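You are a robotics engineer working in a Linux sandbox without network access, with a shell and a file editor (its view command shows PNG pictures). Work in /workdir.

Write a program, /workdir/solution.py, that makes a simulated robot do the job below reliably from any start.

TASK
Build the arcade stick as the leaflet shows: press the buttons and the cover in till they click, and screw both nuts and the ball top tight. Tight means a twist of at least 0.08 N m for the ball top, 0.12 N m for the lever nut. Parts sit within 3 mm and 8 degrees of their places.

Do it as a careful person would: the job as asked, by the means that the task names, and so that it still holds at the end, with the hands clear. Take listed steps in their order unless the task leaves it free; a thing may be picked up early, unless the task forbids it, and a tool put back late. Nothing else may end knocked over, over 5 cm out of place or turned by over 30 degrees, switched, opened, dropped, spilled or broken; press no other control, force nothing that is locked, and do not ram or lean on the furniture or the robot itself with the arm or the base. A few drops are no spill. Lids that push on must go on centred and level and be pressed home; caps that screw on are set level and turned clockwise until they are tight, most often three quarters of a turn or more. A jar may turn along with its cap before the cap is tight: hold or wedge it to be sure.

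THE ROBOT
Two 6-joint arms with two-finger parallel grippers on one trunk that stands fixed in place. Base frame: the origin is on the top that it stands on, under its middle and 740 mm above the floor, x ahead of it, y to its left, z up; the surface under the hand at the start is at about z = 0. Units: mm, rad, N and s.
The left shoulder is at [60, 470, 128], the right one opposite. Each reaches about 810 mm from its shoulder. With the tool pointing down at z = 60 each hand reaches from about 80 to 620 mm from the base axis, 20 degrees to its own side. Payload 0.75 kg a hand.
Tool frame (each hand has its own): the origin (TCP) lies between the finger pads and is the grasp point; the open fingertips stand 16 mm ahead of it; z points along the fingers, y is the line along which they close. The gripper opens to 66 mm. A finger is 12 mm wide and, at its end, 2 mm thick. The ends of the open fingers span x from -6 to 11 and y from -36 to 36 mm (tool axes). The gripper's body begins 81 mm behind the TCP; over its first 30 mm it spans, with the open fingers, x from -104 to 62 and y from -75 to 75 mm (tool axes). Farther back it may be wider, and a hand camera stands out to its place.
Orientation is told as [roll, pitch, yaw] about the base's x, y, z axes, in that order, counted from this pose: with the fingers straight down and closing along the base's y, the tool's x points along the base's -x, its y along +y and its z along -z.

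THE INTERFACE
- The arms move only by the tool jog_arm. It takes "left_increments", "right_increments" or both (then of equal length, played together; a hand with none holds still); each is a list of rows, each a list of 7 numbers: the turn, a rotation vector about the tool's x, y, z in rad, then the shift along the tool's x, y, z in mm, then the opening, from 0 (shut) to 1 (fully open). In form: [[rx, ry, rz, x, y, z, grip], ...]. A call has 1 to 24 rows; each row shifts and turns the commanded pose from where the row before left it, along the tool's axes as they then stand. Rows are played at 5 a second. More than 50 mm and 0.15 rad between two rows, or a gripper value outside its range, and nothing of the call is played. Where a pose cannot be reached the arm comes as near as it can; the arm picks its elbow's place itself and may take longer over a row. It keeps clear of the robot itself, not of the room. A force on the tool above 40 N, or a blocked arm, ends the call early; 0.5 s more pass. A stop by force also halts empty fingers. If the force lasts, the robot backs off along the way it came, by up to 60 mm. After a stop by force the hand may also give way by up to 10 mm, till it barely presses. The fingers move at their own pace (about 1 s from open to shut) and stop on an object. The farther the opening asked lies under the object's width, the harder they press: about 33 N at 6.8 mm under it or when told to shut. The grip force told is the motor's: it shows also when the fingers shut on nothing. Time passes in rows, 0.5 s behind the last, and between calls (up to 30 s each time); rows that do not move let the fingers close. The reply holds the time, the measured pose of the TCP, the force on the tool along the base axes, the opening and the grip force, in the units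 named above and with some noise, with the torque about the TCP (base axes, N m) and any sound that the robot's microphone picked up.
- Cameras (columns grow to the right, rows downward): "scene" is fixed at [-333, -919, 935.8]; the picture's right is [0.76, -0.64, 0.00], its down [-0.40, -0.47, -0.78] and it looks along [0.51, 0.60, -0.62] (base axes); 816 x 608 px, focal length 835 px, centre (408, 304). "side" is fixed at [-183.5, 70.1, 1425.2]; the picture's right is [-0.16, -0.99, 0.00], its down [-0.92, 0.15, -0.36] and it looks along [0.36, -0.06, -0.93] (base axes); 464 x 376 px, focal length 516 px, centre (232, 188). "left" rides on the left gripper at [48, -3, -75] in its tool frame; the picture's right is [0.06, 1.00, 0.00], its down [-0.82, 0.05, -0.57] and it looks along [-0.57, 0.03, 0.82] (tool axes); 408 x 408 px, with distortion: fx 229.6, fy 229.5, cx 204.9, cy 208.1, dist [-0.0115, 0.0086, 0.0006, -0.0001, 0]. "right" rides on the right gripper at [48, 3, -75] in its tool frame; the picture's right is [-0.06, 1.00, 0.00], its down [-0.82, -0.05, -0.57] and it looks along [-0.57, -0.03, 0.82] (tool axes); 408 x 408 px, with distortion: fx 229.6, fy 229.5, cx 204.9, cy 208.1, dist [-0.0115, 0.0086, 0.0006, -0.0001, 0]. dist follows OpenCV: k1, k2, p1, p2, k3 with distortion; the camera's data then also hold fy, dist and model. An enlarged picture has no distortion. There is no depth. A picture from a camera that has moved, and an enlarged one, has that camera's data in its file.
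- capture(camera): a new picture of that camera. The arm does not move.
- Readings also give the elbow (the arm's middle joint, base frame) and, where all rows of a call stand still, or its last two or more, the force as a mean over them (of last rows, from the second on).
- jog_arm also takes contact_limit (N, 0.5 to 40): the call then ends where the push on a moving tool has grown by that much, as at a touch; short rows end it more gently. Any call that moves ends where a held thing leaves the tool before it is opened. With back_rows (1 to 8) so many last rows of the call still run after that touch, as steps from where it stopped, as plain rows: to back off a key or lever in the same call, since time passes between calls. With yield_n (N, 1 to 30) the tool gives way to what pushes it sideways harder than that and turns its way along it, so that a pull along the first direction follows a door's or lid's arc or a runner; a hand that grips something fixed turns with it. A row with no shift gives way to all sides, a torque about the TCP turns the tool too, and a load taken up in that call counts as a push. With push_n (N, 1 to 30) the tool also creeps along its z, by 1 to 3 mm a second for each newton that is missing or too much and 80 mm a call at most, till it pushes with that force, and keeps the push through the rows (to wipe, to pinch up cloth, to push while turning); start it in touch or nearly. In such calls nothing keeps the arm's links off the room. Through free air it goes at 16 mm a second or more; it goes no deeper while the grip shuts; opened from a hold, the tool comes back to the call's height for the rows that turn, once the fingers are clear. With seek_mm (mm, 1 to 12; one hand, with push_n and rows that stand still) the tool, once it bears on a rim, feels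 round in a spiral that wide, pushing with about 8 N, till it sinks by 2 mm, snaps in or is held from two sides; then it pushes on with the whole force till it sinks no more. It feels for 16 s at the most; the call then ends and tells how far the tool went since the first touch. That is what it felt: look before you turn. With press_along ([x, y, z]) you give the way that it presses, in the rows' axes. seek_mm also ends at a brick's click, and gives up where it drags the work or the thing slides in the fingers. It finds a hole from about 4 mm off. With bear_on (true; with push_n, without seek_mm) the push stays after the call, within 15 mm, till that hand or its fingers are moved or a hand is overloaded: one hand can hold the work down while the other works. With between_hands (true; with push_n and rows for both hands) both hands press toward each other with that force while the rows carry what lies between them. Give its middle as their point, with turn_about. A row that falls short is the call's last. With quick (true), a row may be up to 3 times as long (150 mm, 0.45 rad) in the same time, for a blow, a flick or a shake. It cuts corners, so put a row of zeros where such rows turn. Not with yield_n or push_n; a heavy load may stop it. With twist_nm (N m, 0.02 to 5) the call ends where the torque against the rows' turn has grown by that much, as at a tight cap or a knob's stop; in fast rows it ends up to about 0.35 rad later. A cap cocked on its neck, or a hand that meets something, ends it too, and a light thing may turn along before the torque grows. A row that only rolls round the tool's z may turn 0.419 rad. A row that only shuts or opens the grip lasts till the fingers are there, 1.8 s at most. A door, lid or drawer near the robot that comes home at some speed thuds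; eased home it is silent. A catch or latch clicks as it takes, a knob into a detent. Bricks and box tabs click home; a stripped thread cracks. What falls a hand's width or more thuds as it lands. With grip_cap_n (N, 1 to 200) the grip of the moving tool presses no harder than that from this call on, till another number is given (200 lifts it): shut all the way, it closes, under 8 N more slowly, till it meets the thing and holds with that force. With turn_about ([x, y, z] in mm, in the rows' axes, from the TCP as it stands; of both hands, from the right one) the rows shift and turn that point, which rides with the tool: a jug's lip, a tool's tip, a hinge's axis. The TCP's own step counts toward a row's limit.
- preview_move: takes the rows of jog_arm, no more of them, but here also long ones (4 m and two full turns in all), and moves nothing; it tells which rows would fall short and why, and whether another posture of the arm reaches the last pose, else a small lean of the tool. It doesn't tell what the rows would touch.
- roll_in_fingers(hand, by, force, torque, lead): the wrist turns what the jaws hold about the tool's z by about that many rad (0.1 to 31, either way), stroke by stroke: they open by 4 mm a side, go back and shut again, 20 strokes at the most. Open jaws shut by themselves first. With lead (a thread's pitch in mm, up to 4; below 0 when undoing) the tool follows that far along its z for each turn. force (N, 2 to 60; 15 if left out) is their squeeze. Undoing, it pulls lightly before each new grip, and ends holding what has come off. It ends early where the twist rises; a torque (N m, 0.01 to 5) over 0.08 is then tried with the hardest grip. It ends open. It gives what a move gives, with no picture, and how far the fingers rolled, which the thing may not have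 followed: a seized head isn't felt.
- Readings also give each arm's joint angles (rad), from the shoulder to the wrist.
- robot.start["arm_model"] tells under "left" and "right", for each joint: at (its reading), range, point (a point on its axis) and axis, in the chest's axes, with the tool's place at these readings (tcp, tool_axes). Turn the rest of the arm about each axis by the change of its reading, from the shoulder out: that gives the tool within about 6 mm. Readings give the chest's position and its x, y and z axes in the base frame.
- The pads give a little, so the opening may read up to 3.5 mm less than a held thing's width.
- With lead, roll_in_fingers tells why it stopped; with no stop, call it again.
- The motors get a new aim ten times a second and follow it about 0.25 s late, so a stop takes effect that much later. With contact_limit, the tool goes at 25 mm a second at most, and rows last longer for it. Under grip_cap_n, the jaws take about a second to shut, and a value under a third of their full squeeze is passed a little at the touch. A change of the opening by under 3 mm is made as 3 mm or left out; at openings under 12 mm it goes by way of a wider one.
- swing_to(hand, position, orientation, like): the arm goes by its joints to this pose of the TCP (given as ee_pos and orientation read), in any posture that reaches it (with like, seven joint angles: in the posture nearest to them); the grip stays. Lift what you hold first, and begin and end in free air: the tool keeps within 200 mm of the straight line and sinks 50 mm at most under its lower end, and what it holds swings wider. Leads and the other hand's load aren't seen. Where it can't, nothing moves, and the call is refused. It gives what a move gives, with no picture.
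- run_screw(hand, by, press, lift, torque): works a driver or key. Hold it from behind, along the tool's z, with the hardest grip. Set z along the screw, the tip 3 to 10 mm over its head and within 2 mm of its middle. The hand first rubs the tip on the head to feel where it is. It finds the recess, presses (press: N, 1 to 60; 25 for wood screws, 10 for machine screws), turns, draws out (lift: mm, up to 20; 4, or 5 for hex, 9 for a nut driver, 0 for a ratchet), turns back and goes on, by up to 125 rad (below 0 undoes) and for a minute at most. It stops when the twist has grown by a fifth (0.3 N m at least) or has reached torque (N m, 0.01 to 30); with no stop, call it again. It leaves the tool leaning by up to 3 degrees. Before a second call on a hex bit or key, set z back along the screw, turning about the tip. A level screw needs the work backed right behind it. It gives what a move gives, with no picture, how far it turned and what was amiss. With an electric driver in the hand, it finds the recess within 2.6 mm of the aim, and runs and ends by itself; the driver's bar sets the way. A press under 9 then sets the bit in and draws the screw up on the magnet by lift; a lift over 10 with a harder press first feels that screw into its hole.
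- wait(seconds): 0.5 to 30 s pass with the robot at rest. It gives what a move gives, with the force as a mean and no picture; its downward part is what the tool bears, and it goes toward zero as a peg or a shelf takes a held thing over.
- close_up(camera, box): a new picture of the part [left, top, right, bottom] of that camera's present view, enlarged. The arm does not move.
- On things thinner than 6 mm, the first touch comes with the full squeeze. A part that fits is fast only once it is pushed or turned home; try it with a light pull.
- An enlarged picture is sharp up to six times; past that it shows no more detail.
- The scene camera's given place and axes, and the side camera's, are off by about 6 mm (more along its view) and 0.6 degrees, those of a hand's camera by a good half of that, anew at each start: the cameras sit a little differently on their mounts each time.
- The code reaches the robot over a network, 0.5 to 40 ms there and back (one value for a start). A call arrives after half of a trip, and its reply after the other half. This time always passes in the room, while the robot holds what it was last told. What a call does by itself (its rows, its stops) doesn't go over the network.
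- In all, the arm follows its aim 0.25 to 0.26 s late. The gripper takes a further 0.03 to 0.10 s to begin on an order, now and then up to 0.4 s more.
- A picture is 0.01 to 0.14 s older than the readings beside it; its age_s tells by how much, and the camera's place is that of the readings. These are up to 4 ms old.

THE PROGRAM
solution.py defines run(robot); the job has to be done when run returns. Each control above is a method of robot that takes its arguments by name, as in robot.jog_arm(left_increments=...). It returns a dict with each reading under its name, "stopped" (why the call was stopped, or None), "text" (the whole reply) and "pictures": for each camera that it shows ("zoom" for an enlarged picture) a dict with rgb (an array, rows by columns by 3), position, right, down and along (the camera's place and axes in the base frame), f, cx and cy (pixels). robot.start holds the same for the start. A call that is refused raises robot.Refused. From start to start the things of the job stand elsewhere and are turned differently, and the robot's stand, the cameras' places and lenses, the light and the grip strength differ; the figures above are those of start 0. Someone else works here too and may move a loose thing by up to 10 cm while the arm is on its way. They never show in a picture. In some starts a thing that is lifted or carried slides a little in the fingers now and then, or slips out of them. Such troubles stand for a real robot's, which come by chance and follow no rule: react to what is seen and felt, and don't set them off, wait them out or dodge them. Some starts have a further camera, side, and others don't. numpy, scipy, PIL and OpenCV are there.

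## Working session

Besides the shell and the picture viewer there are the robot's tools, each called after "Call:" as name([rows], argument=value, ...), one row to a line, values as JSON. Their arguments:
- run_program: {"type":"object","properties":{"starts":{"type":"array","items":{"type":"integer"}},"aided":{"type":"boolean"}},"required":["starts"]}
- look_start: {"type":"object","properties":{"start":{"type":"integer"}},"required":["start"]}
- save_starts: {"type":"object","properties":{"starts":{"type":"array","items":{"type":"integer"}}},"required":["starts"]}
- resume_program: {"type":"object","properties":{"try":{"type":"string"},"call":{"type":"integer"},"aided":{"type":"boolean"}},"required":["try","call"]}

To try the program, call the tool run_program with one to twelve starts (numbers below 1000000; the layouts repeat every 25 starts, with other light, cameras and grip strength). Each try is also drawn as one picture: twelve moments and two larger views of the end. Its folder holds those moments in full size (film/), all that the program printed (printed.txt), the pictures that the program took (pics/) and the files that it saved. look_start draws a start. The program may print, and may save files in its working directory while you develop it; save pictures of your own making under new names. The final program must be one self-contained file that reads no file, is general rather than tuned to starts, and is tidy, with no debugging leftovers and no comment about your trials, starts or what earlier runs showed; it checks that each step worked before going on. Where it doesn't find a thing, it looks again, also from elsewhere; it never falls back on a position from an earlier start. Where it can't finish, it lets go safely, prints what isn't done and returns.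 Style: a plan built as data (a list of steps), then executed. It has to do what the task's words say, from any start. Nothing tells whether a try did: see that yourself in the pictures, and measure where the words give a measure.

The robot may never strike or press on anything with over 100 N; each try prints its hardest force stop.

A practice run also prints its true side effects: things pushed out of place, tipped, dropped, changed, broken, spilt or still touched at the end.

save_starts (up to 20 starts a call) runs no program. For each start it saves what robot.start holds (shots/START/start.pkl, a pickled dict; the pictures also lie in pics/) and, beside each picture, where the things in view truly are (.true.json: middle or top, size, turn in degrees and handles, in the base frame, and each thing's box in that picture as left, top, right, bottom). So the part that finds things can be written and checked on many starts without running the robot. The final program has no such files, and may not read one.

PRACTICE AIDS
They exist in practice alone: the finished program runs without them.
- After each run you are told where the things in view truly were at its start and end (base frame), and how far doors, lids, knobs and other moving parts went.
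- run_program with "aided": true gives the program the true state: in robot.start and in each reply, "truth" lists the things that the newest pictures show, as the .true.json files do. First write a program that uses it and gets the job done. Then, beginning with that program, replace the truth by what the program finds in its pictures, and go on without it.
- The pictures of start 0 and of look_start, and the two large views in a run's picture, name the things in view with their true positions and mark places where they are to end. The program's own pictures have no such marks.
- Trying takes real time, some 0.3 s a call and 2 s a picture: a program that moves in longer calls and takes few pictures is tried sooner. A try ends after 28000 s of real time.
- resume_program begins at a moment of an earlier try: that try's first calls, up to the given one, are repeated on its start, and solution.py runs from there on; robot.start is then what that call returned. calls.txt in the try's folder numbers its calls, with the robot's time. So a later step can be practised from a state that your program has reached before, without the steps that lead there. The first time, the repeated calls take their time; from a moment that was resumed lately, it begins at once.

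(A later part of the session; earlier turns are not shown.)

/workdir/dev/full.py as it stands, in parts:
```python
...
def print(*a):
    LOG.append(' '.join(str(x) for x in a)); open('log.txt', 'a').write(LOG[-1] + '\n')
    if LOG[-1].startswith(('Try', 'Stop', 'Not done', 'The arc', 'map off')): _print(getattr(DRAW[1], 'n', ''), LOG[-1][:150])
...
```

Call:
run_program(starts=[208,209,212,215,216,217,218,219,220,222,223,224])

```text
start 208: the program ran to its end; ended at 1384 s after 900 calls; force stops 0; side effects: none; picture: runs/047_start208/film.png
truly, at the start (base frame, mm): arcade stick case middle [275.0, -15.0, 29.0], turned -90.0 degrees; lever unit middle [256.0, 363.0, 39.0], turned 66.0 degrees; shaft sleeve middle [155.0, 129.0, 16.0], turned 144.0 degrees; dust disc middle [559.0, 264.0, 5.0], turned -99.0 degrees; encoder board middle [364.0, 291.0, 11.0], turned -58.0 degrees; large push button middle [284.0, -310.0, 17.0], turned -90.0 degrees; large push button middle [423.0, 41.0, 13.0], turned 85.0 degrees; large push button middle [120.0, -296.0, 13.0], turned 50.0 degrees; large push button middle [524.0, -326.0, 13.0], turned 153.0 degrees; large push button middle [430.0, -281.0, 17.0], turned -168.0 degrees; large push button middle [346.0, -310.0, 17.0], turned -90.0 degrees; large push button middle [421.0, -389.0, 17.0], turned -32.0 degrees; large push button middle [254.0, -359.0, 17.0], turned -16.0 degrees; small push button middle [149.0, -199.0, 13.0], turned -162.0 degrees; small push button middle [284.0, -248.0, 17.0], turned -90.0 degrees; small push button middle [220.0, -436.0, 13.0], turned -90.0 degrees
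truly, at the end (base frame, mm): arcade stick case middle [276.0, -13.0, 29.0], turned -90.0 degrees; lever unit middle [250.0, 78.0, 58.0], turned -90.0 degrees; shaft sleeve middle [250.0, 78.0, 68.0], turned -112.0 degrees; dust disc middle [251.0, 78.0, 57.0], turned -70.0 degrees; encoder board middle [338.0, 69.0, 34.0], turned -90.0 degrees; large push button middle [259.0, -7.0, 46.0], turned 30.0 degrees; large push button middle [218.0, -7.0, 46.0], turned 67.0 degrees; large push button middle [230.0, -48.0, 46.0], turned 170.0 degrees; large push button middle [271.0, -48.0, 46.0], turned 65.0 degrees; large push button middle [230.0, -89.0, 46.0], turned 56.0 degrees; large push button middle [271.0, -89.0, 46.0], turned 164.0 degrees; large push button middle [223.0, -130.0, 46.0], turned 133.0 degrees; large push button middle [264.0, -130.0, 46.0], turned -121.0 degrees; small push button middle [338.0, -90.0, 46.0], turned 151.0 degrees; small push button middle [338.0, -49.0, 46.0], turned -152.0 degrees; small push button middle [338.0, -131.0, 46.0], turned -62.0 degrees
Trying again: the red button is no longer where it was
The arcade stick is built.

start 209: the program ran to its end; ended at 1466 s after 927 calls; force stops 0; side effects: none; picture: runs/047_start209/film.png
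truly, at the start (base frame, mm): arcade stick case middle [271.0, -4.0, 29.0], turned -90.0 degrees; lever unit middle [257.0, 348.0, 39.0], turned -90.0 degrees; shaft sleeve middle [437.0, 256.0, 20.0], turned -36.0 degrees; dust disc middle [624.0, 289.0, 5.0], turned -1.0 degrees; encoder board middle [27.0, 212.0, 7.0], turned 53.0 degrees; large push button middle [284.0, -310.0, 17.0], turned -90.0 degrees; large push button middle [497.0, -341.0, 13.0], turned 107.0 degrees; large push button middle [373.0, -483.0, 13.0], turned 125.0 degrees; large push button middle [413.0, 56.0, 13.0], turned 118.0 degrees; large push button middle [422.0, -331.0, 17.0], turned 20.0 degrees; large push button middle [346.0, -310.0, 17.0], turned -90.0 degrees; large push button middle [318.0, -356.0, 17.0], turned -92.0 degrees; large push button middle [415.0, -390.0, 17.0], turned -177.0 degrees; small push button middle [104.0, -126.0, 13.0], turned -1.0 degrees; small push button middle [284.0, -248.0, 17.0], turned -90.0 degrees; small push button middle [421.0, -138.0, 13.0], turned -122.0 degrees
truly, at the end (base frame, mm): arcade stick case middle [273.0, -2.0, 29.0], turned -91.0 degrees; lever unit middle [248.0, 90.0, 58.0], turned 89.0 degrees; shaft sleeve middle [248.0, 91.0, 68.0], turned 45.0 degrees; dust disc middle [248.0, 91.0, 57.0], turned -63.0 degrees; encoder board middle [336.0, 80.0, 34.0], turned 89.0 degrees; large push button middle [215.0, 5.0, 46.0], turned 90.0 degrees; large push button middle [256.0, 4.0, 46.0], turned -121.0 degrees; large push button middle [267.0, -37.0, 46.0], turned 48.0 degrees; large push button middle [226.0, -36.0, 46.0], turned 144.0 degrees; large push button middle [226.0, -77.0, 46.0], turned -134.0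 degrees; large push button middle [267.0, -78.0, 46.0], turned 164.0 degrees; large push button middle [259.0, -119.0, 46.0], turned 161.0 degrees; large push button middle [218.0, -118.0, 46.0], turned -26.0 degrees; small push button middle [334.0, -38.0, 46.0], turned -108.0 degrees; small push button middle [334.0, -79.0, 46.0], turned -167.0 degrees; small push button middle [333.0, -120.0, 46.0], turned 147.0 degrees
Trying again: the white button has moved
The arcade stick is built.

start 212: the program ran to its end; ended at 1352 s after 868 calls; force stops 0; side effects: none; picture: runs/047_start212/film.png
truly, at the start (base frame, mm): arcade stick case middle [290.0, -26.0, 29.0], turned -91.0 degrees; lever unit middle [374.0, 452.0, 35.0], turned 171.0 degrees; shaft sleeve middle [43.0, 243.0, 16.0], turned 82.0 degrees; dust disc middle [436.0, 41.0, 5.0], turned -3.0 degrees; encoder board middle [305.0, 219.0, 11.0], turned 96.0 degrees; large push button middle [277.0, -305.0, 17.0], turned -93.0 degrees; large push button middle [347.0, -226.0, 17.0], turned -90.0 degrees; large push button middle [400.0, -318.0, 17.0], turned 162.0 degrees; large push button middle [422.0, -377.0, 17.0], turned -136.0 degrees; large push button middle [555.0, -306.0, 13.0], turned 98.0 degrees; large push button middle [339.0, -308.0, 17.0], turned -93.0 degrees; large push button middle [463.0, -285.0, 13.0], turned -93.0 degrees; large push button middle [236.0, -354.0, 17.0], turned 114.0 degrees; small push button middle [128.0, -89.0, 13.0], turned 83.0 degrees; small push button middle [280.0, -243.0, 17.0], turned -93.0 degrees; small push button middle [352.0, -398.0, 17.0], turned 42.0 degrees
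truly, at the end (base frame, mm): arcade stick case middle [292.0, -27.0, 29.0], turned -91.0 degrees; lever unit middle [267.0, 64.0, 58.0], turned -91.0 degrees; shaft sleeve middle [267.0, 65.0, 68.0], turned -98.0 degrees; dust disc middle [267.0, 64.0, 57.0], turned -49.0 degrees; large push button middle [275.0, -21.0, 46.0], turned 25.0 degrees; large push button middle [234.0, -20.0, 46.0], turned -17.0 degrees; large push button middle [286.0, -62.0, 46.0], turned 70.0 degrees; large push button middle [245.0, -61.0, 46.0], turned 58.0 degrees; large push button middle [244.0, -102.0, 46.0], turned 65.0 degrees; large push button middle [285.0, -103.0, 46.0], turned 160.0 degrees; large push button middle [277.0, -144.0, 46.0], turned -169.0 degrees; large push button middle [236.0, -143.0, 46.0], turned -7.0 degrees; small push button middle [353.0, -63.0, 46.0], turned -154.0 degrees; small push button middle [351.0, -145.0, 46.0], turned -93.0 degrees; bay cover middle [355.0, 54.0, 49.0], turned 89.0 degrees; lever nut middle [307.0, 65.0, 58.0], turned 138.0 degrees
The arcade stick is built.

start 215: the program ran to its end; ended at 1442 s after 888 calls; force stops 0; side effects: none; picture: runs/047_start215/film.png
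truly, at the start (base frame, mm): arcade stick case middle [276.0, -25.0, 29.0], turned -92.0 degrees; lever unit middle [208.0, 341.0, 39.0], turned 102.0 degrees; shaft sleeve middle [411.0, 33.0, 16.0], turned -91.0 degrees; dust disc middle [576.0, 255.0, 5.0], turned 58.0 degrees; encoder board middle [275.0, 249.0, 11.0], turned -90.0 degrees; large push button middle [284.0, -310.0, 17.0], turned -90.0 degrees; large push button middle [212.0, -235.0, 17.0], turned -121.0 degrees; large push button middle [465.0, -452.0, 13.0], turned 162.0 degrees; large push button middle [420.0, -65.0, 13.0], turned 11.0 degrees; large push button middle [224.0, -479.0, 13.0], turned -89.0 degrees; large push button middle [346.0, -310.0, 17.0], turned -90.0 degrees; large push button middle [333.0, -384.0, 17.0], turned 80.0 degrees; large push button middle [131.0, -71.0, 13.0], turned 1.0 degrees; small push button middle [281.0, -491.0, 13.0], turned -37.0 degrees; small push button middle [284.0, -248.0, 17.0], turned -90.0 degrees; small push button middle [534.0, -308.0, 13.0], turned 89.0 degrees
truly, at the end (base frame, mm): arcade stick case middle [276.0, -22.0, 29.0], turned -92.0 degrees; lever unit middle [253.0, 72.0, 58.0], turned -92.0 degrees; shaft sleeve middle [252.0, 72.0, 68.0], turned -132.0 degrees; dust disc middle [252.0, 72.0, 57.0], turned 55.0 degrees; encoder board middle [341.0, 57.0, 34.0], turned -92.0 degrees; large push button middle [259.0, -15.0, 46.0], turned 29.0 degrees; large push button middle [218.0, -14.0, 46.0], turned -18.0 degrees; large push button middle [269.0, -57.0, 46.0], turned 115.0 degrees; large push button middle [228.0, -55.0, 46.0], turned 39.0 degrees; large push button middle [227.0, -96.0, 46.0], turned 132.0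 degrees; large push button middle [268.0, -98.0, 46.0], turned 164.0 degrees; large push button middle [259.0, -139.0, 46.0], turned -86.0 degrees; large push button middle [218.0, -137.0, 46.0], turned -92.0 degrees; small push button middle [336.0, -60.0, 46.0], turned -55.0 degrees; small push button middle [335.0, -101.0, 46.0], turned -167.0 degrees; small push button middle [333.0, -142.0, 46.0], turned 116.0 degrees
Trying again: the lever unit has slipped out
The arcade stick is built.

start 216: the program ran to its end; ended at 1355 s after 857 calls; force stops 0; side effects: none; picture: runs/047_start216/film.png
truly, at the start (base frame, mm): arcade stick case middle [285.0, -12.0, 29.0], turned -88.0 degrees; lever unit middle [257.0, 348.0, 39.0], turned -90.0 degrees; shaft sleeve middle [558.0, 213.0, 16.0], turned 152.0 degrees; dust disc middle [234.0, 442.0, 5.0], turned -145.0 degrees; encoder board middle [301.0, 242.0, 11.0], turned -90.0 degrees; large push button middle [284.0, -310.0, 17.0], turned -90.0 degrees; large push button middle [231.0, -392.0, 17.0], turned -58.0 degrees; large push button middle [216.0, -268.0, 17.0], turned -43.0 degrees; large push button middle [499.0, -280.0, 13.0], turned -76.0 degrees; large push button middle [331.0, -467.0, 13.0], turned -96.0 degrees; large push button middle [346.0, -310.0, 17.0], turned -90.0 degrees; large push button middle [415.0, -387.0, 17.0], turned 103.0 degrees; large push button middle [420.0, -232.0, 17.0], turned -84.0 degrees; small push button middle [267.0, -482.0, 13.0], turned -139.0 degrees; small push button middle [284.0, -248.0, 17.0], turned -90.0 degrees; small push button middle [416.0, -290.0, 17.0], turned -93.0 degrees
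truly, at the end (base frame, mm): arcade stick case middle [283.0, -10.0, 29.0], turned -88.0 degrees; lever unit middle [253.0, 82.0, 58.0], turned 92.0 degrees; shaft sleeve middle [253.0, 82.0, 68.0], turned 137.0 degrees; dust disc middle [253.0, 81.0, 57.0], turned -43.0 degrees; encoder board middle [342.0, 75.0, 34.0], turned -88.0 degrees; large push button middle [266.0, -4.0, 46.0], turned 31.0 degrees; large push button middle [225.0, -6.0, 46.0], turned -162.0 degrees; large push button middle [280.0, -45.0, 46.0], turned -148.0 degrees; large push button middle [239.0, -46.0, 46.0], turned -164.0 degrees; large push button middle [240.0, -87.0, 46.0], turned 136.0 degrees; large push button middle [281.0, -86.0, 46.0], turned 170.0 degrees; large push button middle [276.0, -127.0, 46.0], turned -49.0 degrees; large push button middle [235.0, -129.0, 46.0], turned 82.0 degrees; small push button middle [347.0, -42.0, 46.0], turned -153.0 degrees; small push button middle [348.0, -83.0, 46.0], turned -162.0 degrees; bay cover middle [342.0, 75.0, 49.0], turned 92.0 degrees
The arcade stick is built.

start 217: the program ran to its end; ended at 1507 s after 933 calls; force stops 0; side effects: none; picture: runs/047_start217/film.png
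truly, at the start (base frame, mm): arcade stick case middle [265.0, -10.0, 29.0], turned -88.0 degrees; lever unit middle [257.0, 348.0, 39.0], turned -90.0 degrees; shaft sleeve middle [490.0, 227.0, 16.0], turned -6.0 degrees; dust disc middle [121.0, 207.0, 5.0], turned -177.0 degrees; encoder board middle [415.0, 103.0, 7.0], turned -99.0 degrees; large push button middle [284.0, -310.0, 17.0], turned -90.0 degrees; large push button middle [245.0, -490.0, 13.0], turned 0.0 degrees; large push button middle [198.0, -394.0, 17.0], turned -33.0 degrees; large push button middle [269.0, -370.0, 17.0], turned -118.0 degrees; large push button middle [344.0, -381.0, 17.0], turned 83.0 degrees; large push button middle [346.0, -310.0, 17.0], turned -90.0 degrees; large push button middle [86.0, -142.0, 13.0], turned -34.0 degrees; large push button middle [424.0, -397.0, 17.0], turned 135.0 degrees; small push button middle [350.0, -267.0, 17.0], turned -91.0 degrees; small push button middle [284.0, -248.0, 17.0], turned -90.0 degrees; small push button middle [414.0, -125.0, 13.0], turned 112.0 degrees
truly, at the end (base frame, mm): arcade stick case middle [267.0, -9.0, 29.0], turned -88.0 degrees; lever unit middle [237.0, 82.0, 58.0], turned 92.0 degrees; shaft sleeve middle [237.0, 82.0, 68.0], turned 1.0 degrees; dust disc middle [237.0, 82.0, 57.0], turned -10.0 degrees; encoder board middle [325.0, 75.0, 34.0], turned 92.0 degrees; large push button middle [249.0, -3.0, 46.0], turned 31.0 degrees; large push button middle [208.0, -5.0, 46.0], turned -171.0 degrees; large push button middle [222.0, -45.0, 46.0], turned 149.0 degrees; large push button middle [263.0, -44.0, 46.0], turned 136.0 degrees; large push button middle [223.0, -86.0, 46.0], turned -125.0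 degrees; large push button middle [264.0, -85.0, 46.0], turned 174.0 degrees; large push button middle [258.0, -126.0, 46.0], turned 178.0 degrees; large push button middle [217.0, -127.0, 46.0], turned 2.0 degrees; small push button middle [331.0, -83.0, 46.0], turned 166.0 degrees; small push button middle [330.0, -42.0, 46.0], turned -148.0 degrees; small push button middle [332.0, -124.0, 46.0], turned 24.0 degrees
The arcade stick is built.

start 218: the program ran to its end; ended at 1425 s after 915 calls; force stops 0; side effects: none; picture: runs/047_start218/film.png
truly, at the start (base frame, mm): arcade stick case middle [271.0, -29.0, 29.0], turned -94.0 degrees; lever unit middle [283.0, 450.0, 35.0], turned -43.0 degrees; shaft sleeve middle [409.0, -66.0, 16.0], turned -100.0 degrees; dust disc middle [505.0, 251.0, 5.0], turned -137.0 degrees; encoder board middle [404.0, 335.0, 11.0], turned -88.0 degrees; large push button middle [284.0, -310.0, 17.0], turned -90.0 degrees; large push button middle [410.0, -328.0, 17.0], turned 83.0 degrees; large push button middle [221.0, -496.0, 13.0], turned -18.0 degrees; large push button middle [273.0, -388.0, 17.0], turned -118.0 degrees; large push button middle [222.0, -248.0, 17.0], turned -90.0 degrees; large push button middle [346.0, -310.0, 17.0], turned -90.0 degrees; large push button middle [405.0, -440.0, 13.0], turned 113.0 degrees; large push button middle [118.0, -163.0, 13.0], turned 152.0 degrees; small push button middle [558.0, -271.0, 13.0], turned -78.0 degrees; small push button middle [284.0, -248.0, 17.0], turned -90.0 degrees; small push button middle [66.0, -257.0, 13.0], turned -107.0 degrees
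truly, at the end (base frame, mm): arcade stick case middle [270.0, -25.0, 29.0], turned -94.0 degrees; lever unit middle [250.0, 69.0, 58.0], turned 86.0 degrees; shaft sleeve middle [250.0, 69.0, 68.0], turned -13.0 degrees; dust disc middle [250.0, 69.0, 57.0], turned -155.0 degrees; encoder board middle [337.0, 52.0, 34.0], turned -94.0 degrees; large push button middle [254.0, -18.0, 46.0], turned 26.0 degrees; large push button middle [213.0, -15.0, 46.0], turned -132.0 degrees; large push button middle [263.0, -60.0, 46.0], turned -95.0 degrees; large push button middle [222.0, -57.0, 46.0], turned -3.0 degrees; large push button middle [219.0, -98.0, 46.0], turned 86.0 degrees; large push button middle [260.0, -101.0, 46.0], turned 162.0 degrees; large push button middle [209.0, -138.0, 46.0], turned -116.0 degrees; large push button middle [250.0, -141.0, 46.0], turned 41.0 degrees; small push button middle [323.0, -147.0, 46.0], turned -52.0 degrees; small push button middle [329.0, -65.0, 46.0], turned -155.0 degrees; small push button middle [326.0, -106.0, 46.0], turned 128.0 degrees
The arcade stick is built.

start 219: the program ran to its end; ended at 1390 s after 876 calls; force stops 0; side effects: none; picture: runs/047_start219/film.png
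truly, at the start (base frame, mm): arcade stick case middle [266.0, 4.0, 29.0], turned -88.0 degrees; lever unit middle [257.0, 348.0, 39.0], turned -90.0 degrees; shaft sleeve middle [132.0, 198.0, 16.0], turned 152.0 degrees; dust disc middle [32.0, 228.0, 5.0], turned -128.0 degrees; encoder board middle [253.0, 471.0, 7.0], turned -136.0 degrees; large push button middle [284.0, -310.0, 17.0], turned -90.0 degrees; large push button middle [428.0, -76.0, 13.0], turned -153.0 degrees; large push button middle [71.0, -109.0, 13.0], turned 164.0 degrees; large push button middle [417.0, -176.0, 13.0], turned 119.0 degrees; large push button middle [279.0, -453.0, 13.0], turned -39.0 degrees; large push button middle [346.0, -310.0, 17.0], turned -90.0 degrees; large push button middle [232.0, -323.0, 17.0], turned 132.0 degrees; large push button middle [388.0, -378.0, 17.0], turned -5.0 degrees; small push button middle [131.0, -299.0, 13.0], turned -141.0 degrees; small push button middle [284.0, -248.0, 17.0], turned -90.0 degrees; small push button middle [490.0, -393.0, 13.0], turned 35.0 degrees
truly, at the end (base frame, mm): arcade stick case middle [267.0, 3.0, 29.0], turned -88.0 degrees; lever unit middle [239.0, 94.0, 58.0], turned 91.0 degrees; shaft sleeve middle [239.0, 94.0, 68.0], turned -42.0 degrees; dust disc middle [239.0, 93.0, 57.0], turned 54.0 degrees; encoder board middle [326.0, 88.0, 34.0], turned -88.0 degrees; large push button middle [250.0, 8.0, 46.0], turned 33.0 degrees; large push button middle [209.0, 7.0, 46.0], turned -78.0 degrees; large push button middle [223.0, -33.0, 46.0], turned 17.0 degrees; large push button middle [264.0, -32.0, 46.0], turned -43.0 degrees; large push button middle [224.0, -74.0, 46.0], turned -111.0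 degrees; large push button middle [265.0, -73.0, 46.0], turned 168.0 degrees; large push button middle [259.0, -114.0, 46.0], turned 16.0 degrees; large push button middle [218.0, -116.0, 46.0], turned 132.0 degrees; small push button middle [333.0, -112.0, 46.0], turned 113.0 degrees; small push button middle [332.0, -71.0, 46.0], turned -163.0 degrees; small push button middle [331.0, -30.0, 46.0], turned 8.0 degrees
Trying again: the cover has moved
The arcade stick is built.

start 220: the program ran to its end; ended at 1386 s after 883 calls; force stops 0; side effects: none; picture: runs/047_start220/film.png
truly, at the start (base frame, mm): arcade stick case middle [288.0, -20.0, 29.0], turned -90.0 degrees; lever unit middle [257.0, 348.0, 39.0], turned -90.0 degrees; shaft sleeve middle [368.0, 342.0, 20.0], turned -174.0 degrees; dust disc middle [197.0, 466.0, 5.0], turned -176.0 degrees; encoder board middle [301.0, 242.0, 11.0], turned -90.0 degrees; large push button middle [284.0, -310.0, 17.0], turned -90.0 degrees; large push button middle [360.0, -453.0, 13.0], turned -130.0 degrees; large push button middle [488.0, -302.0, 13.0], turned 77.0 degrees; large push button middle [371.0, -224.0, 17.0], turned 123.0 degrees; large push button middle [238.0, -483.0, 13.0], turned -124.0 degrees; large push button middle [346.0, -310.0, 17.0], turned -90.0 degrees; large push button middle [207.0, -341.0, 17.0], turned 13.0 degrees; large push button middle [323.0, -390.0, 17.0], turned -120.0 degrees; small push button middle [95.0, -87.0, 13.0], turned -59.0 degrees; small push button middle [284.0, -248.0, 17.0], turned -90.0 degrees; small push button middle [439.0, -169.0, 13.0], turned -34.0 degrees
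truly, at the end (base frame, mm): arcade stick case middle [287.0, -17.0, 29.0], turned -90.0 degrees; lever unit middle [260.0, 75.0, 58.0], turned 90.0 degrees; shaft sleeve middle [261.0, 74.0, 68.0], turned -47.0 degrees; dust disc middle [262.0, 74.0, 57.0], turned -92.0 degrees; encoder board middle [349.0, 64.0, 34.0], turned -90.0 degrees; large push button middle [270.0, -11.0, 46.0], turned 32.0 degrees; large push button middle [229.0, -11.0, 46.0], turned 33.0 degrees; large push button middle [282.0, -52.0, 46.0], turned -24.0 degrees; large push button middle [241.0, -52.0, 46.0], turned -130.0 degrees; large push button middle [241.0, -93.0, 46.0], turned 101.0 degrees; large push button middle [282.0, -93.0, 46.0], turned 169.0 degrees; large push button middle [234.0, -134.0, 46.0], turned -75.0 degrees; large push button middle [275.0, -134.0, 46.0], turned 77.0 degrees; small push button middle [349.0, -134.0, 46.0], turned -103.0 degrees; small push button middle [349.0, -52.0, 46.0], turned -150.0 degrees; small push button middle [349.0, -93.0, 46.0], turned 146.0 degrees
The arcade stick is built.

start 222: the program ran to its end; ended at 1375 s after 882 calls; force stops 0; side effects: none; picture: runs/047_start222/film.png
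truly, at the start (base frame, mm): arcade stick case middle [274.0, -26.0, 29.0], turned -88.0 degrees; lever unit middle [257.0, 348.0, 39.0], turned -90.0 degrees; shaft sleeve middle [385.0, 359.0, 20.0], turned 165.0 degrees; dust disc middle [543.0, 297.0, 5.0], turned -122.0 degrees; encoder board middle [301.0, 242.0, 11.0], turned -90.0 degrees; large push button middle [284.0, -310.0, 17.0], turned -90.0 degrees; large push button middle [501.0, -300.0, 13.0], turned 170.0 degrees; large push button middle [20.0, -278.0, 13.0], turned 153.0 degrees; large push button middle [134.0, -107.0, 13.0], turned 99.0 degrees; large push button middle [210.0, -383.0, 17.0], turned 79.0 degrees; large push button middle [346.0, -310.0, 17.0], turned -90.0 degrees; large push button middle [279.0, -496.0, 13.0], turned 17.0 degrees; large push button middle [429.0, -256.0, 17.0], turned -167.0 degrees; small push button middle [429.0, -115.0, 13.0], turned 43.0 degrees; small push button middle [284.0, -248.0, 17.0], turned -90.0 degrees; small push button middle [126.0, -337.0, 13.0], turned 125.0 degrees
truly, at the end (base frame, mm): arcade stick case middle [272.0, -25.0, 29.0], turned -88.0 degrees; lever unit middle [242.0, 67.0, 58.0], turned 92.0 degrees; shaft sleeve middle [243.0, 67.0, 68.0], turned -91.0 degrees; dust disc middle [242.0, 68.0, 57.0], turned -14.0 degrees; encoder board middle [332.0, 59.0, 34.0], turned -88.0 degrees; large push button middle [255.0, -19.0, 46.0], turned 33.0 degrees; large push button middle [214.0, -20.0, 46.0], turned 53.0 degrees; large push button middle [228.0, -61.0, 46.0], turned -117.0 degrees; large push button middle [269.0, -60.0, 46.0], turned 26.0 degrees; large push button middle [229.0, -102.0, 46.0], turned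 -98.0 degrees; large push button middle [270.0, -101.0, 46.0], turned 168.0 degrees; large push button middle [264.0, -142.0, 46.0], turned -40.0 degrees; large push button middle [223.0, -143.0, 46.0], turned 118.0 degrees; small push button middle [337.0, -98.0, 46.0], turned -74.0 degrees; small push button middle [336.0, -57.0, 46.0], turned -148.0 degrees; small push button middle [338.0, -139.0, 46.0], turned 24.0 degrees
The arcade stick is built.

start 223: the program ran to its end; ended at 1523 s after 931 calls; force stops 1, the hardest at 40 N; side effects: none; picture: runs/047_start223/film.png
truly, at the start (base frame, mm): arcade stick case middle [275.0, -15.0, 29.0], turned -90.0 degrees; lever unit middle [340.0, 469.0, 35.0], turned 173.0 degrees; shaft sleeve middle [212.0, 454.0, 16.0], turned 140.0 degrees; dust disc middle [341.0, 350.0, 9.0], turned 48.0 degrees; encoder board middle [301.0, 242.0, 11.0], turned -90.0 degrees; large push button middle [284.0, -310.0, 17.0], turned -90.0 degrees; large push button middle [320.0, -502.0, 13.0], turned 108.0 degrees; large push button middle [338.0, -237.0, 17.0], turned 39.0 degrees; large push button middle [412.0, -70.0, 13.0], turned -137.0 degrees; large push button middle [231.0, -473.0, 13.0], turned -145.0 degrees; large push button middle [346.0, -310.0, 17.0], turned -90.0 degrees; large push button middle [496.0, -336.0, 13.0], turned 70.0 degrees; large push button middle [246.0, -373.0, 17.0], turned 147.0 degrees; small push button middle [421.0, -300.0, 17.0], turned -144.0 degrees; small push button middle [284.0, -248.0, 17.0], turned -90.0 degrees; small push button middle [492.0, -281.0, 13.0], turned 37.0 degrees
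truly, at the end (base frame, mm): arcade stick case middle [276.0, -14.0, 29.0], turned -91.0 degrees; lever unit middle [250.0, 79.0, 58.0], turned -91.0 degrees; shaft sleeve middle [250.0, 79.0, 68.0], turned -136.0 degrees; dust disc middle [251.0, 78.0, 57.0], turned 168.0 degrees; encoder board middle [338.0, 67.0, 34.0], turned -90.0 degrees; large push button middle [259.0, -8.0, 46.0], turned 30.0 degrees; large push button middle [218.0, -7.0, 46.0], turned -84.0 degrees; large push button middle [270.0, -49.0, 46.0], turned 172.0 degrees; large push button middle [229.0, -48.0, 46.0], turned -107.0 degrees; large push button middle [270.0, -90.0, 46.0], turned 139.0 degrees; large push button middle [229.0, -89.0, 46.0], turned 111.0 degrees; large push button middle [263.0, -131.0, 46.0], turned -21.0 degrees; large push button middle [222.0, -130.0, 46.0], turned -34.0 degrees; small push button middle [337.0, -91.0, 46.0], turned -175.0 degrees; small push button middle [337.0, -50.0, 46.0], turned -151.0 degrees; small push button middle [336.0, -132.0, 46.0], turned 54.0 degrees
Trying again: the cover has slipped out
Trying again: the white button has moved
The arcade stick is built.

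start 224: the program ran to its end; ended at 1465 s after 913 calls; force stops 0; side effects: none; picture: runs/047_start224/film.png
truly, at the start (base frame, mm): arcade stick case middle [245.0, -9.0, 29.0], turned -96.0 degrees; lever unit middle [25.0, 299.0, 35.0], turned -21.0 degrees; shaft sleeve middle [413.0, 193.0, 20.0], turned 24.0 degrees; dust disc middle [396.0, 478.0, 5.0], turned -22.0 degrees; encoder board middle [243.0, 231.0, 11.0], turned 158.0 degrees; large push button middle [278.0, -308.0, 17.0], turned -89.0 degrees; large push button middle [407.0, 29.0, 13.0], turned -74.0 degrees; large push button middle [203.0, -242.0, 17.0], turned -30.0 degrees; large push button middle [397.0, -106.0, 13.0], turned -114.0 degrees; large push button middle [418.0, -233.0, 17.0], turned -8.0 degrees; large push button middle [340.0, -307.0, 17.0], turned -89.0 degrees; large push button middle [284.0, -360.0, 17.0], turned -53.0 degrees; large push button middle [562.0, -291.0, 13.0], turned -84.0 degrees; small push button middle [344.0, -359.0, 17.0], turned -65.0 degrees; small push button middle [277.0, -246.0, 17.0], turned -89.0 degrees; small push button middle [318.0, -479.0, 13.0], turned 142.0 degrees
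truly, at the end (base frame, mm): arcade stick case middle [246.0, -8.0, 29.0], turned -97.0 degrees; lever unit middle [230.0, 87.0, 58.0], turned 83.0 degrees; shaft sleeve middle [230.0, 87.0, 68.0], turned -163.0 degrees; dust disc middle [229.0, 88.0, 57.0], turned 61.0 degrees; encoder board middle [316.0, 67.0, 34.0], turned -97.0 degrees; large push button middle [189.0, 5.0, 46.0], turned 9.0 degrees; large push button middle [229.0, 0.0, 46.0], turned 145.0 degrees; large push button middle [196.0, -37.0, 46.0], turned 128.0 degrees; large push button middle [237.0, -42.0, 46.0], turned 105.0 degrees; large push button middle [191.0, -78.0, 46.0], turned -120.0 degrees; large push button middle [232.0, -83.0, 46.0], turned 160.0 degrees; large push button middle [220.0, -123.0, 46.0], turned -164.0 degrees; large push button middle [180.0, -118.0, 46.0], turned -89.0 degrees; small push button middle [294.0, -131.0, 46.0], turned -178.0 degrees; small push button middle [298.0, -91.0, 46.0], turned 172.0 degrees; small push button middle [303.0, -50.0, 46.0], turned 136.0 degrees
Trying again: the white button has moved
The arcade stick is built.
```

```bash
cd /workdir; for s in 208 209 212 215 216 217 218 219 220 222 223 224; do cmp solution.py runs/047_start$s/solution.py; done; ls runs/047_start208/film | tail -5; python3 - <<'E'
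import cv2, glob, numpy as np
S=[208,209,212,215,216,217,218,219,220,222,223,224]
a=[];b=[]
for s in S:
    f=sorted(glob.glob(f'runs/047_start{s}/film/*'))
    im=cv2.imread(f[-1])
    if s==208: print(f, im.shape)
    h,w=im.shape[:2]
    c=cv2.resize(im[int(.3*h):int(.72*h), int(.36*w):int(.68*w)],(480,470),interpolation=cv2.INTER_CUBIC); cv2.putText(c,str(s),(5,25),0,.8,(255,0,255),2); a.append(c)
    p=sorted([x for x in glob.glob(f'runs/047_start{s}/pics/*.png') if 'zoom' not in x],key=lambda x:int(x.split('/')[-1].split('_')[0]))[-1]
    c=cv2.resize(cv2.imread(p),(480,480)); cv2.putText(c,str(s),(5,25),0,.8,(255,0,255),2); b.append(c)
cv2.imwrite('/tmp/end.png',np.vstack([np.hstack(a[k:k+4]) for k in (0,4,8)]))
cv2.imwrite('/tmp/last.png',np.vstack([np.hstack(b[k:k+4]) for k in (0,4,8)]))
E
cat runs/047_start223/printed.txt; awk '{d=$2-p; p=$2} $1>=130 && $1<=235 {printf "%s:%s:%.1f ", $1, substr($4,1,2), d}' runs/047_start223/calls.txt; grep -v "s \(jog_arm\|swing_to\|capture\|close_up\|preview_move\)$" runs/047_start223/calls.txt | head
```

```text
07_710s.png
08_836s.png
09_980s.png
10_1212s.png
11_1384s.png
['runs/047_start208/film/00_0s.png', 'runs/047_start208/film/01_38s.png', 'runs/047_start208/film/02_86s.png', 'runs/047_start208/film/03_134s.png', 'runs/047_start208/film/04_217s.png', 'runs/047_start208/film/05_340s.png', 'runs/047_start208/film/06_466s.png', 'runs/047_start208/film/07_710s.png', 'runs/047_start208/film/08_836s.png', 'runs/047_start208/film/09_980s.png', 'runs/047_start208/film/10_1212s.png', 'runs/047_start208/film/11_1384s.png'] (400, 640, 3)
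Trying again: the cover has slipped out
Trying again: the white button has moved
The arcade stick is built.
130:sw:0.8 131:jo:2.9 132:ca:0.1 133:cl:0.0 134:cl:0.0 135:cl:0.1 136:sw:30.7 137:jo:5.0 138:cl:0.1 139:jo:2.5 140:cl:0.1 141:jo:2.1 142:jo:1.1 143:cl:0.1 144:jo:2.5 145:sw:0.8 146:jo:4.6 147:cl:0.1 148:ca:0.5 149:jo:2.0 150:ca:0.0 151:jo:1.8 152:ca:0.0 153:jo:2.0 154:jo:2.0 155:jo:1.9 156:jo:1.3 157:jo:2.4 158:sw:0.8 159:jo:1.7 160:ca:0.1 161:cl:0.0 162:pr:0.2 163:sw:0.8 164:jo:3.2 165:cl:0.0 166:jo:2.4 167:cl:0.1 168:jo:2.1 169:jo:1.4 170:cl:0.1 171:jo:2.7 172:sw:0.7 173:jo:3.9 174:jo:0.7 175:sw:0.8 176:jo:3.9 177:cl:0.1 178:sw:1.4 179:jo:4.8 180:cl:0.0 181:sw:0.8 182:jo:5.4 183:jo:3.7 184:cl:0.1 185:sw:0.7 186:jo:5.6 187:jo:5.3 188:jo:2.8 189:cl:0.0 190:pr:26.7 191:sw:0.7 192:jo:5.5 193:jo:2.9 194:cl:0.0 195:jo:2.6 196:cl:0.0 197:jo:2.7 198:jo:1.5 199:cl:0.0 200:jo:2.7 201:sw:0.8 202:jo:5.6 203:jo:4.3 204:cl:0.1 205:ca:0.6 206:jo:2.0 207:ca:0.0 208:jo:1.8 209:ca:0.0 210:jo:1.8 211:jo:1.8 212:sw:0.7 213:jo:1.8 214:cl:0.0 215:ca:0.6 216:jo:2.0 217:ca:0.0 218:jo:1.8 219:ca:0.0 220:jo:2.0 221:jo:0.9 222:jo:2.0 223:sw:0.7 224:jo:1.8 225:ca:0.0 226:cl:0.1 227:jo:1.8 228:jo:1.7 229:jo:2.2 230:jo:1.7 231:sw:1.4 232:jo:5.4 233:sw:0.8 234:jo:2.3 235:cl:0.1 
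```

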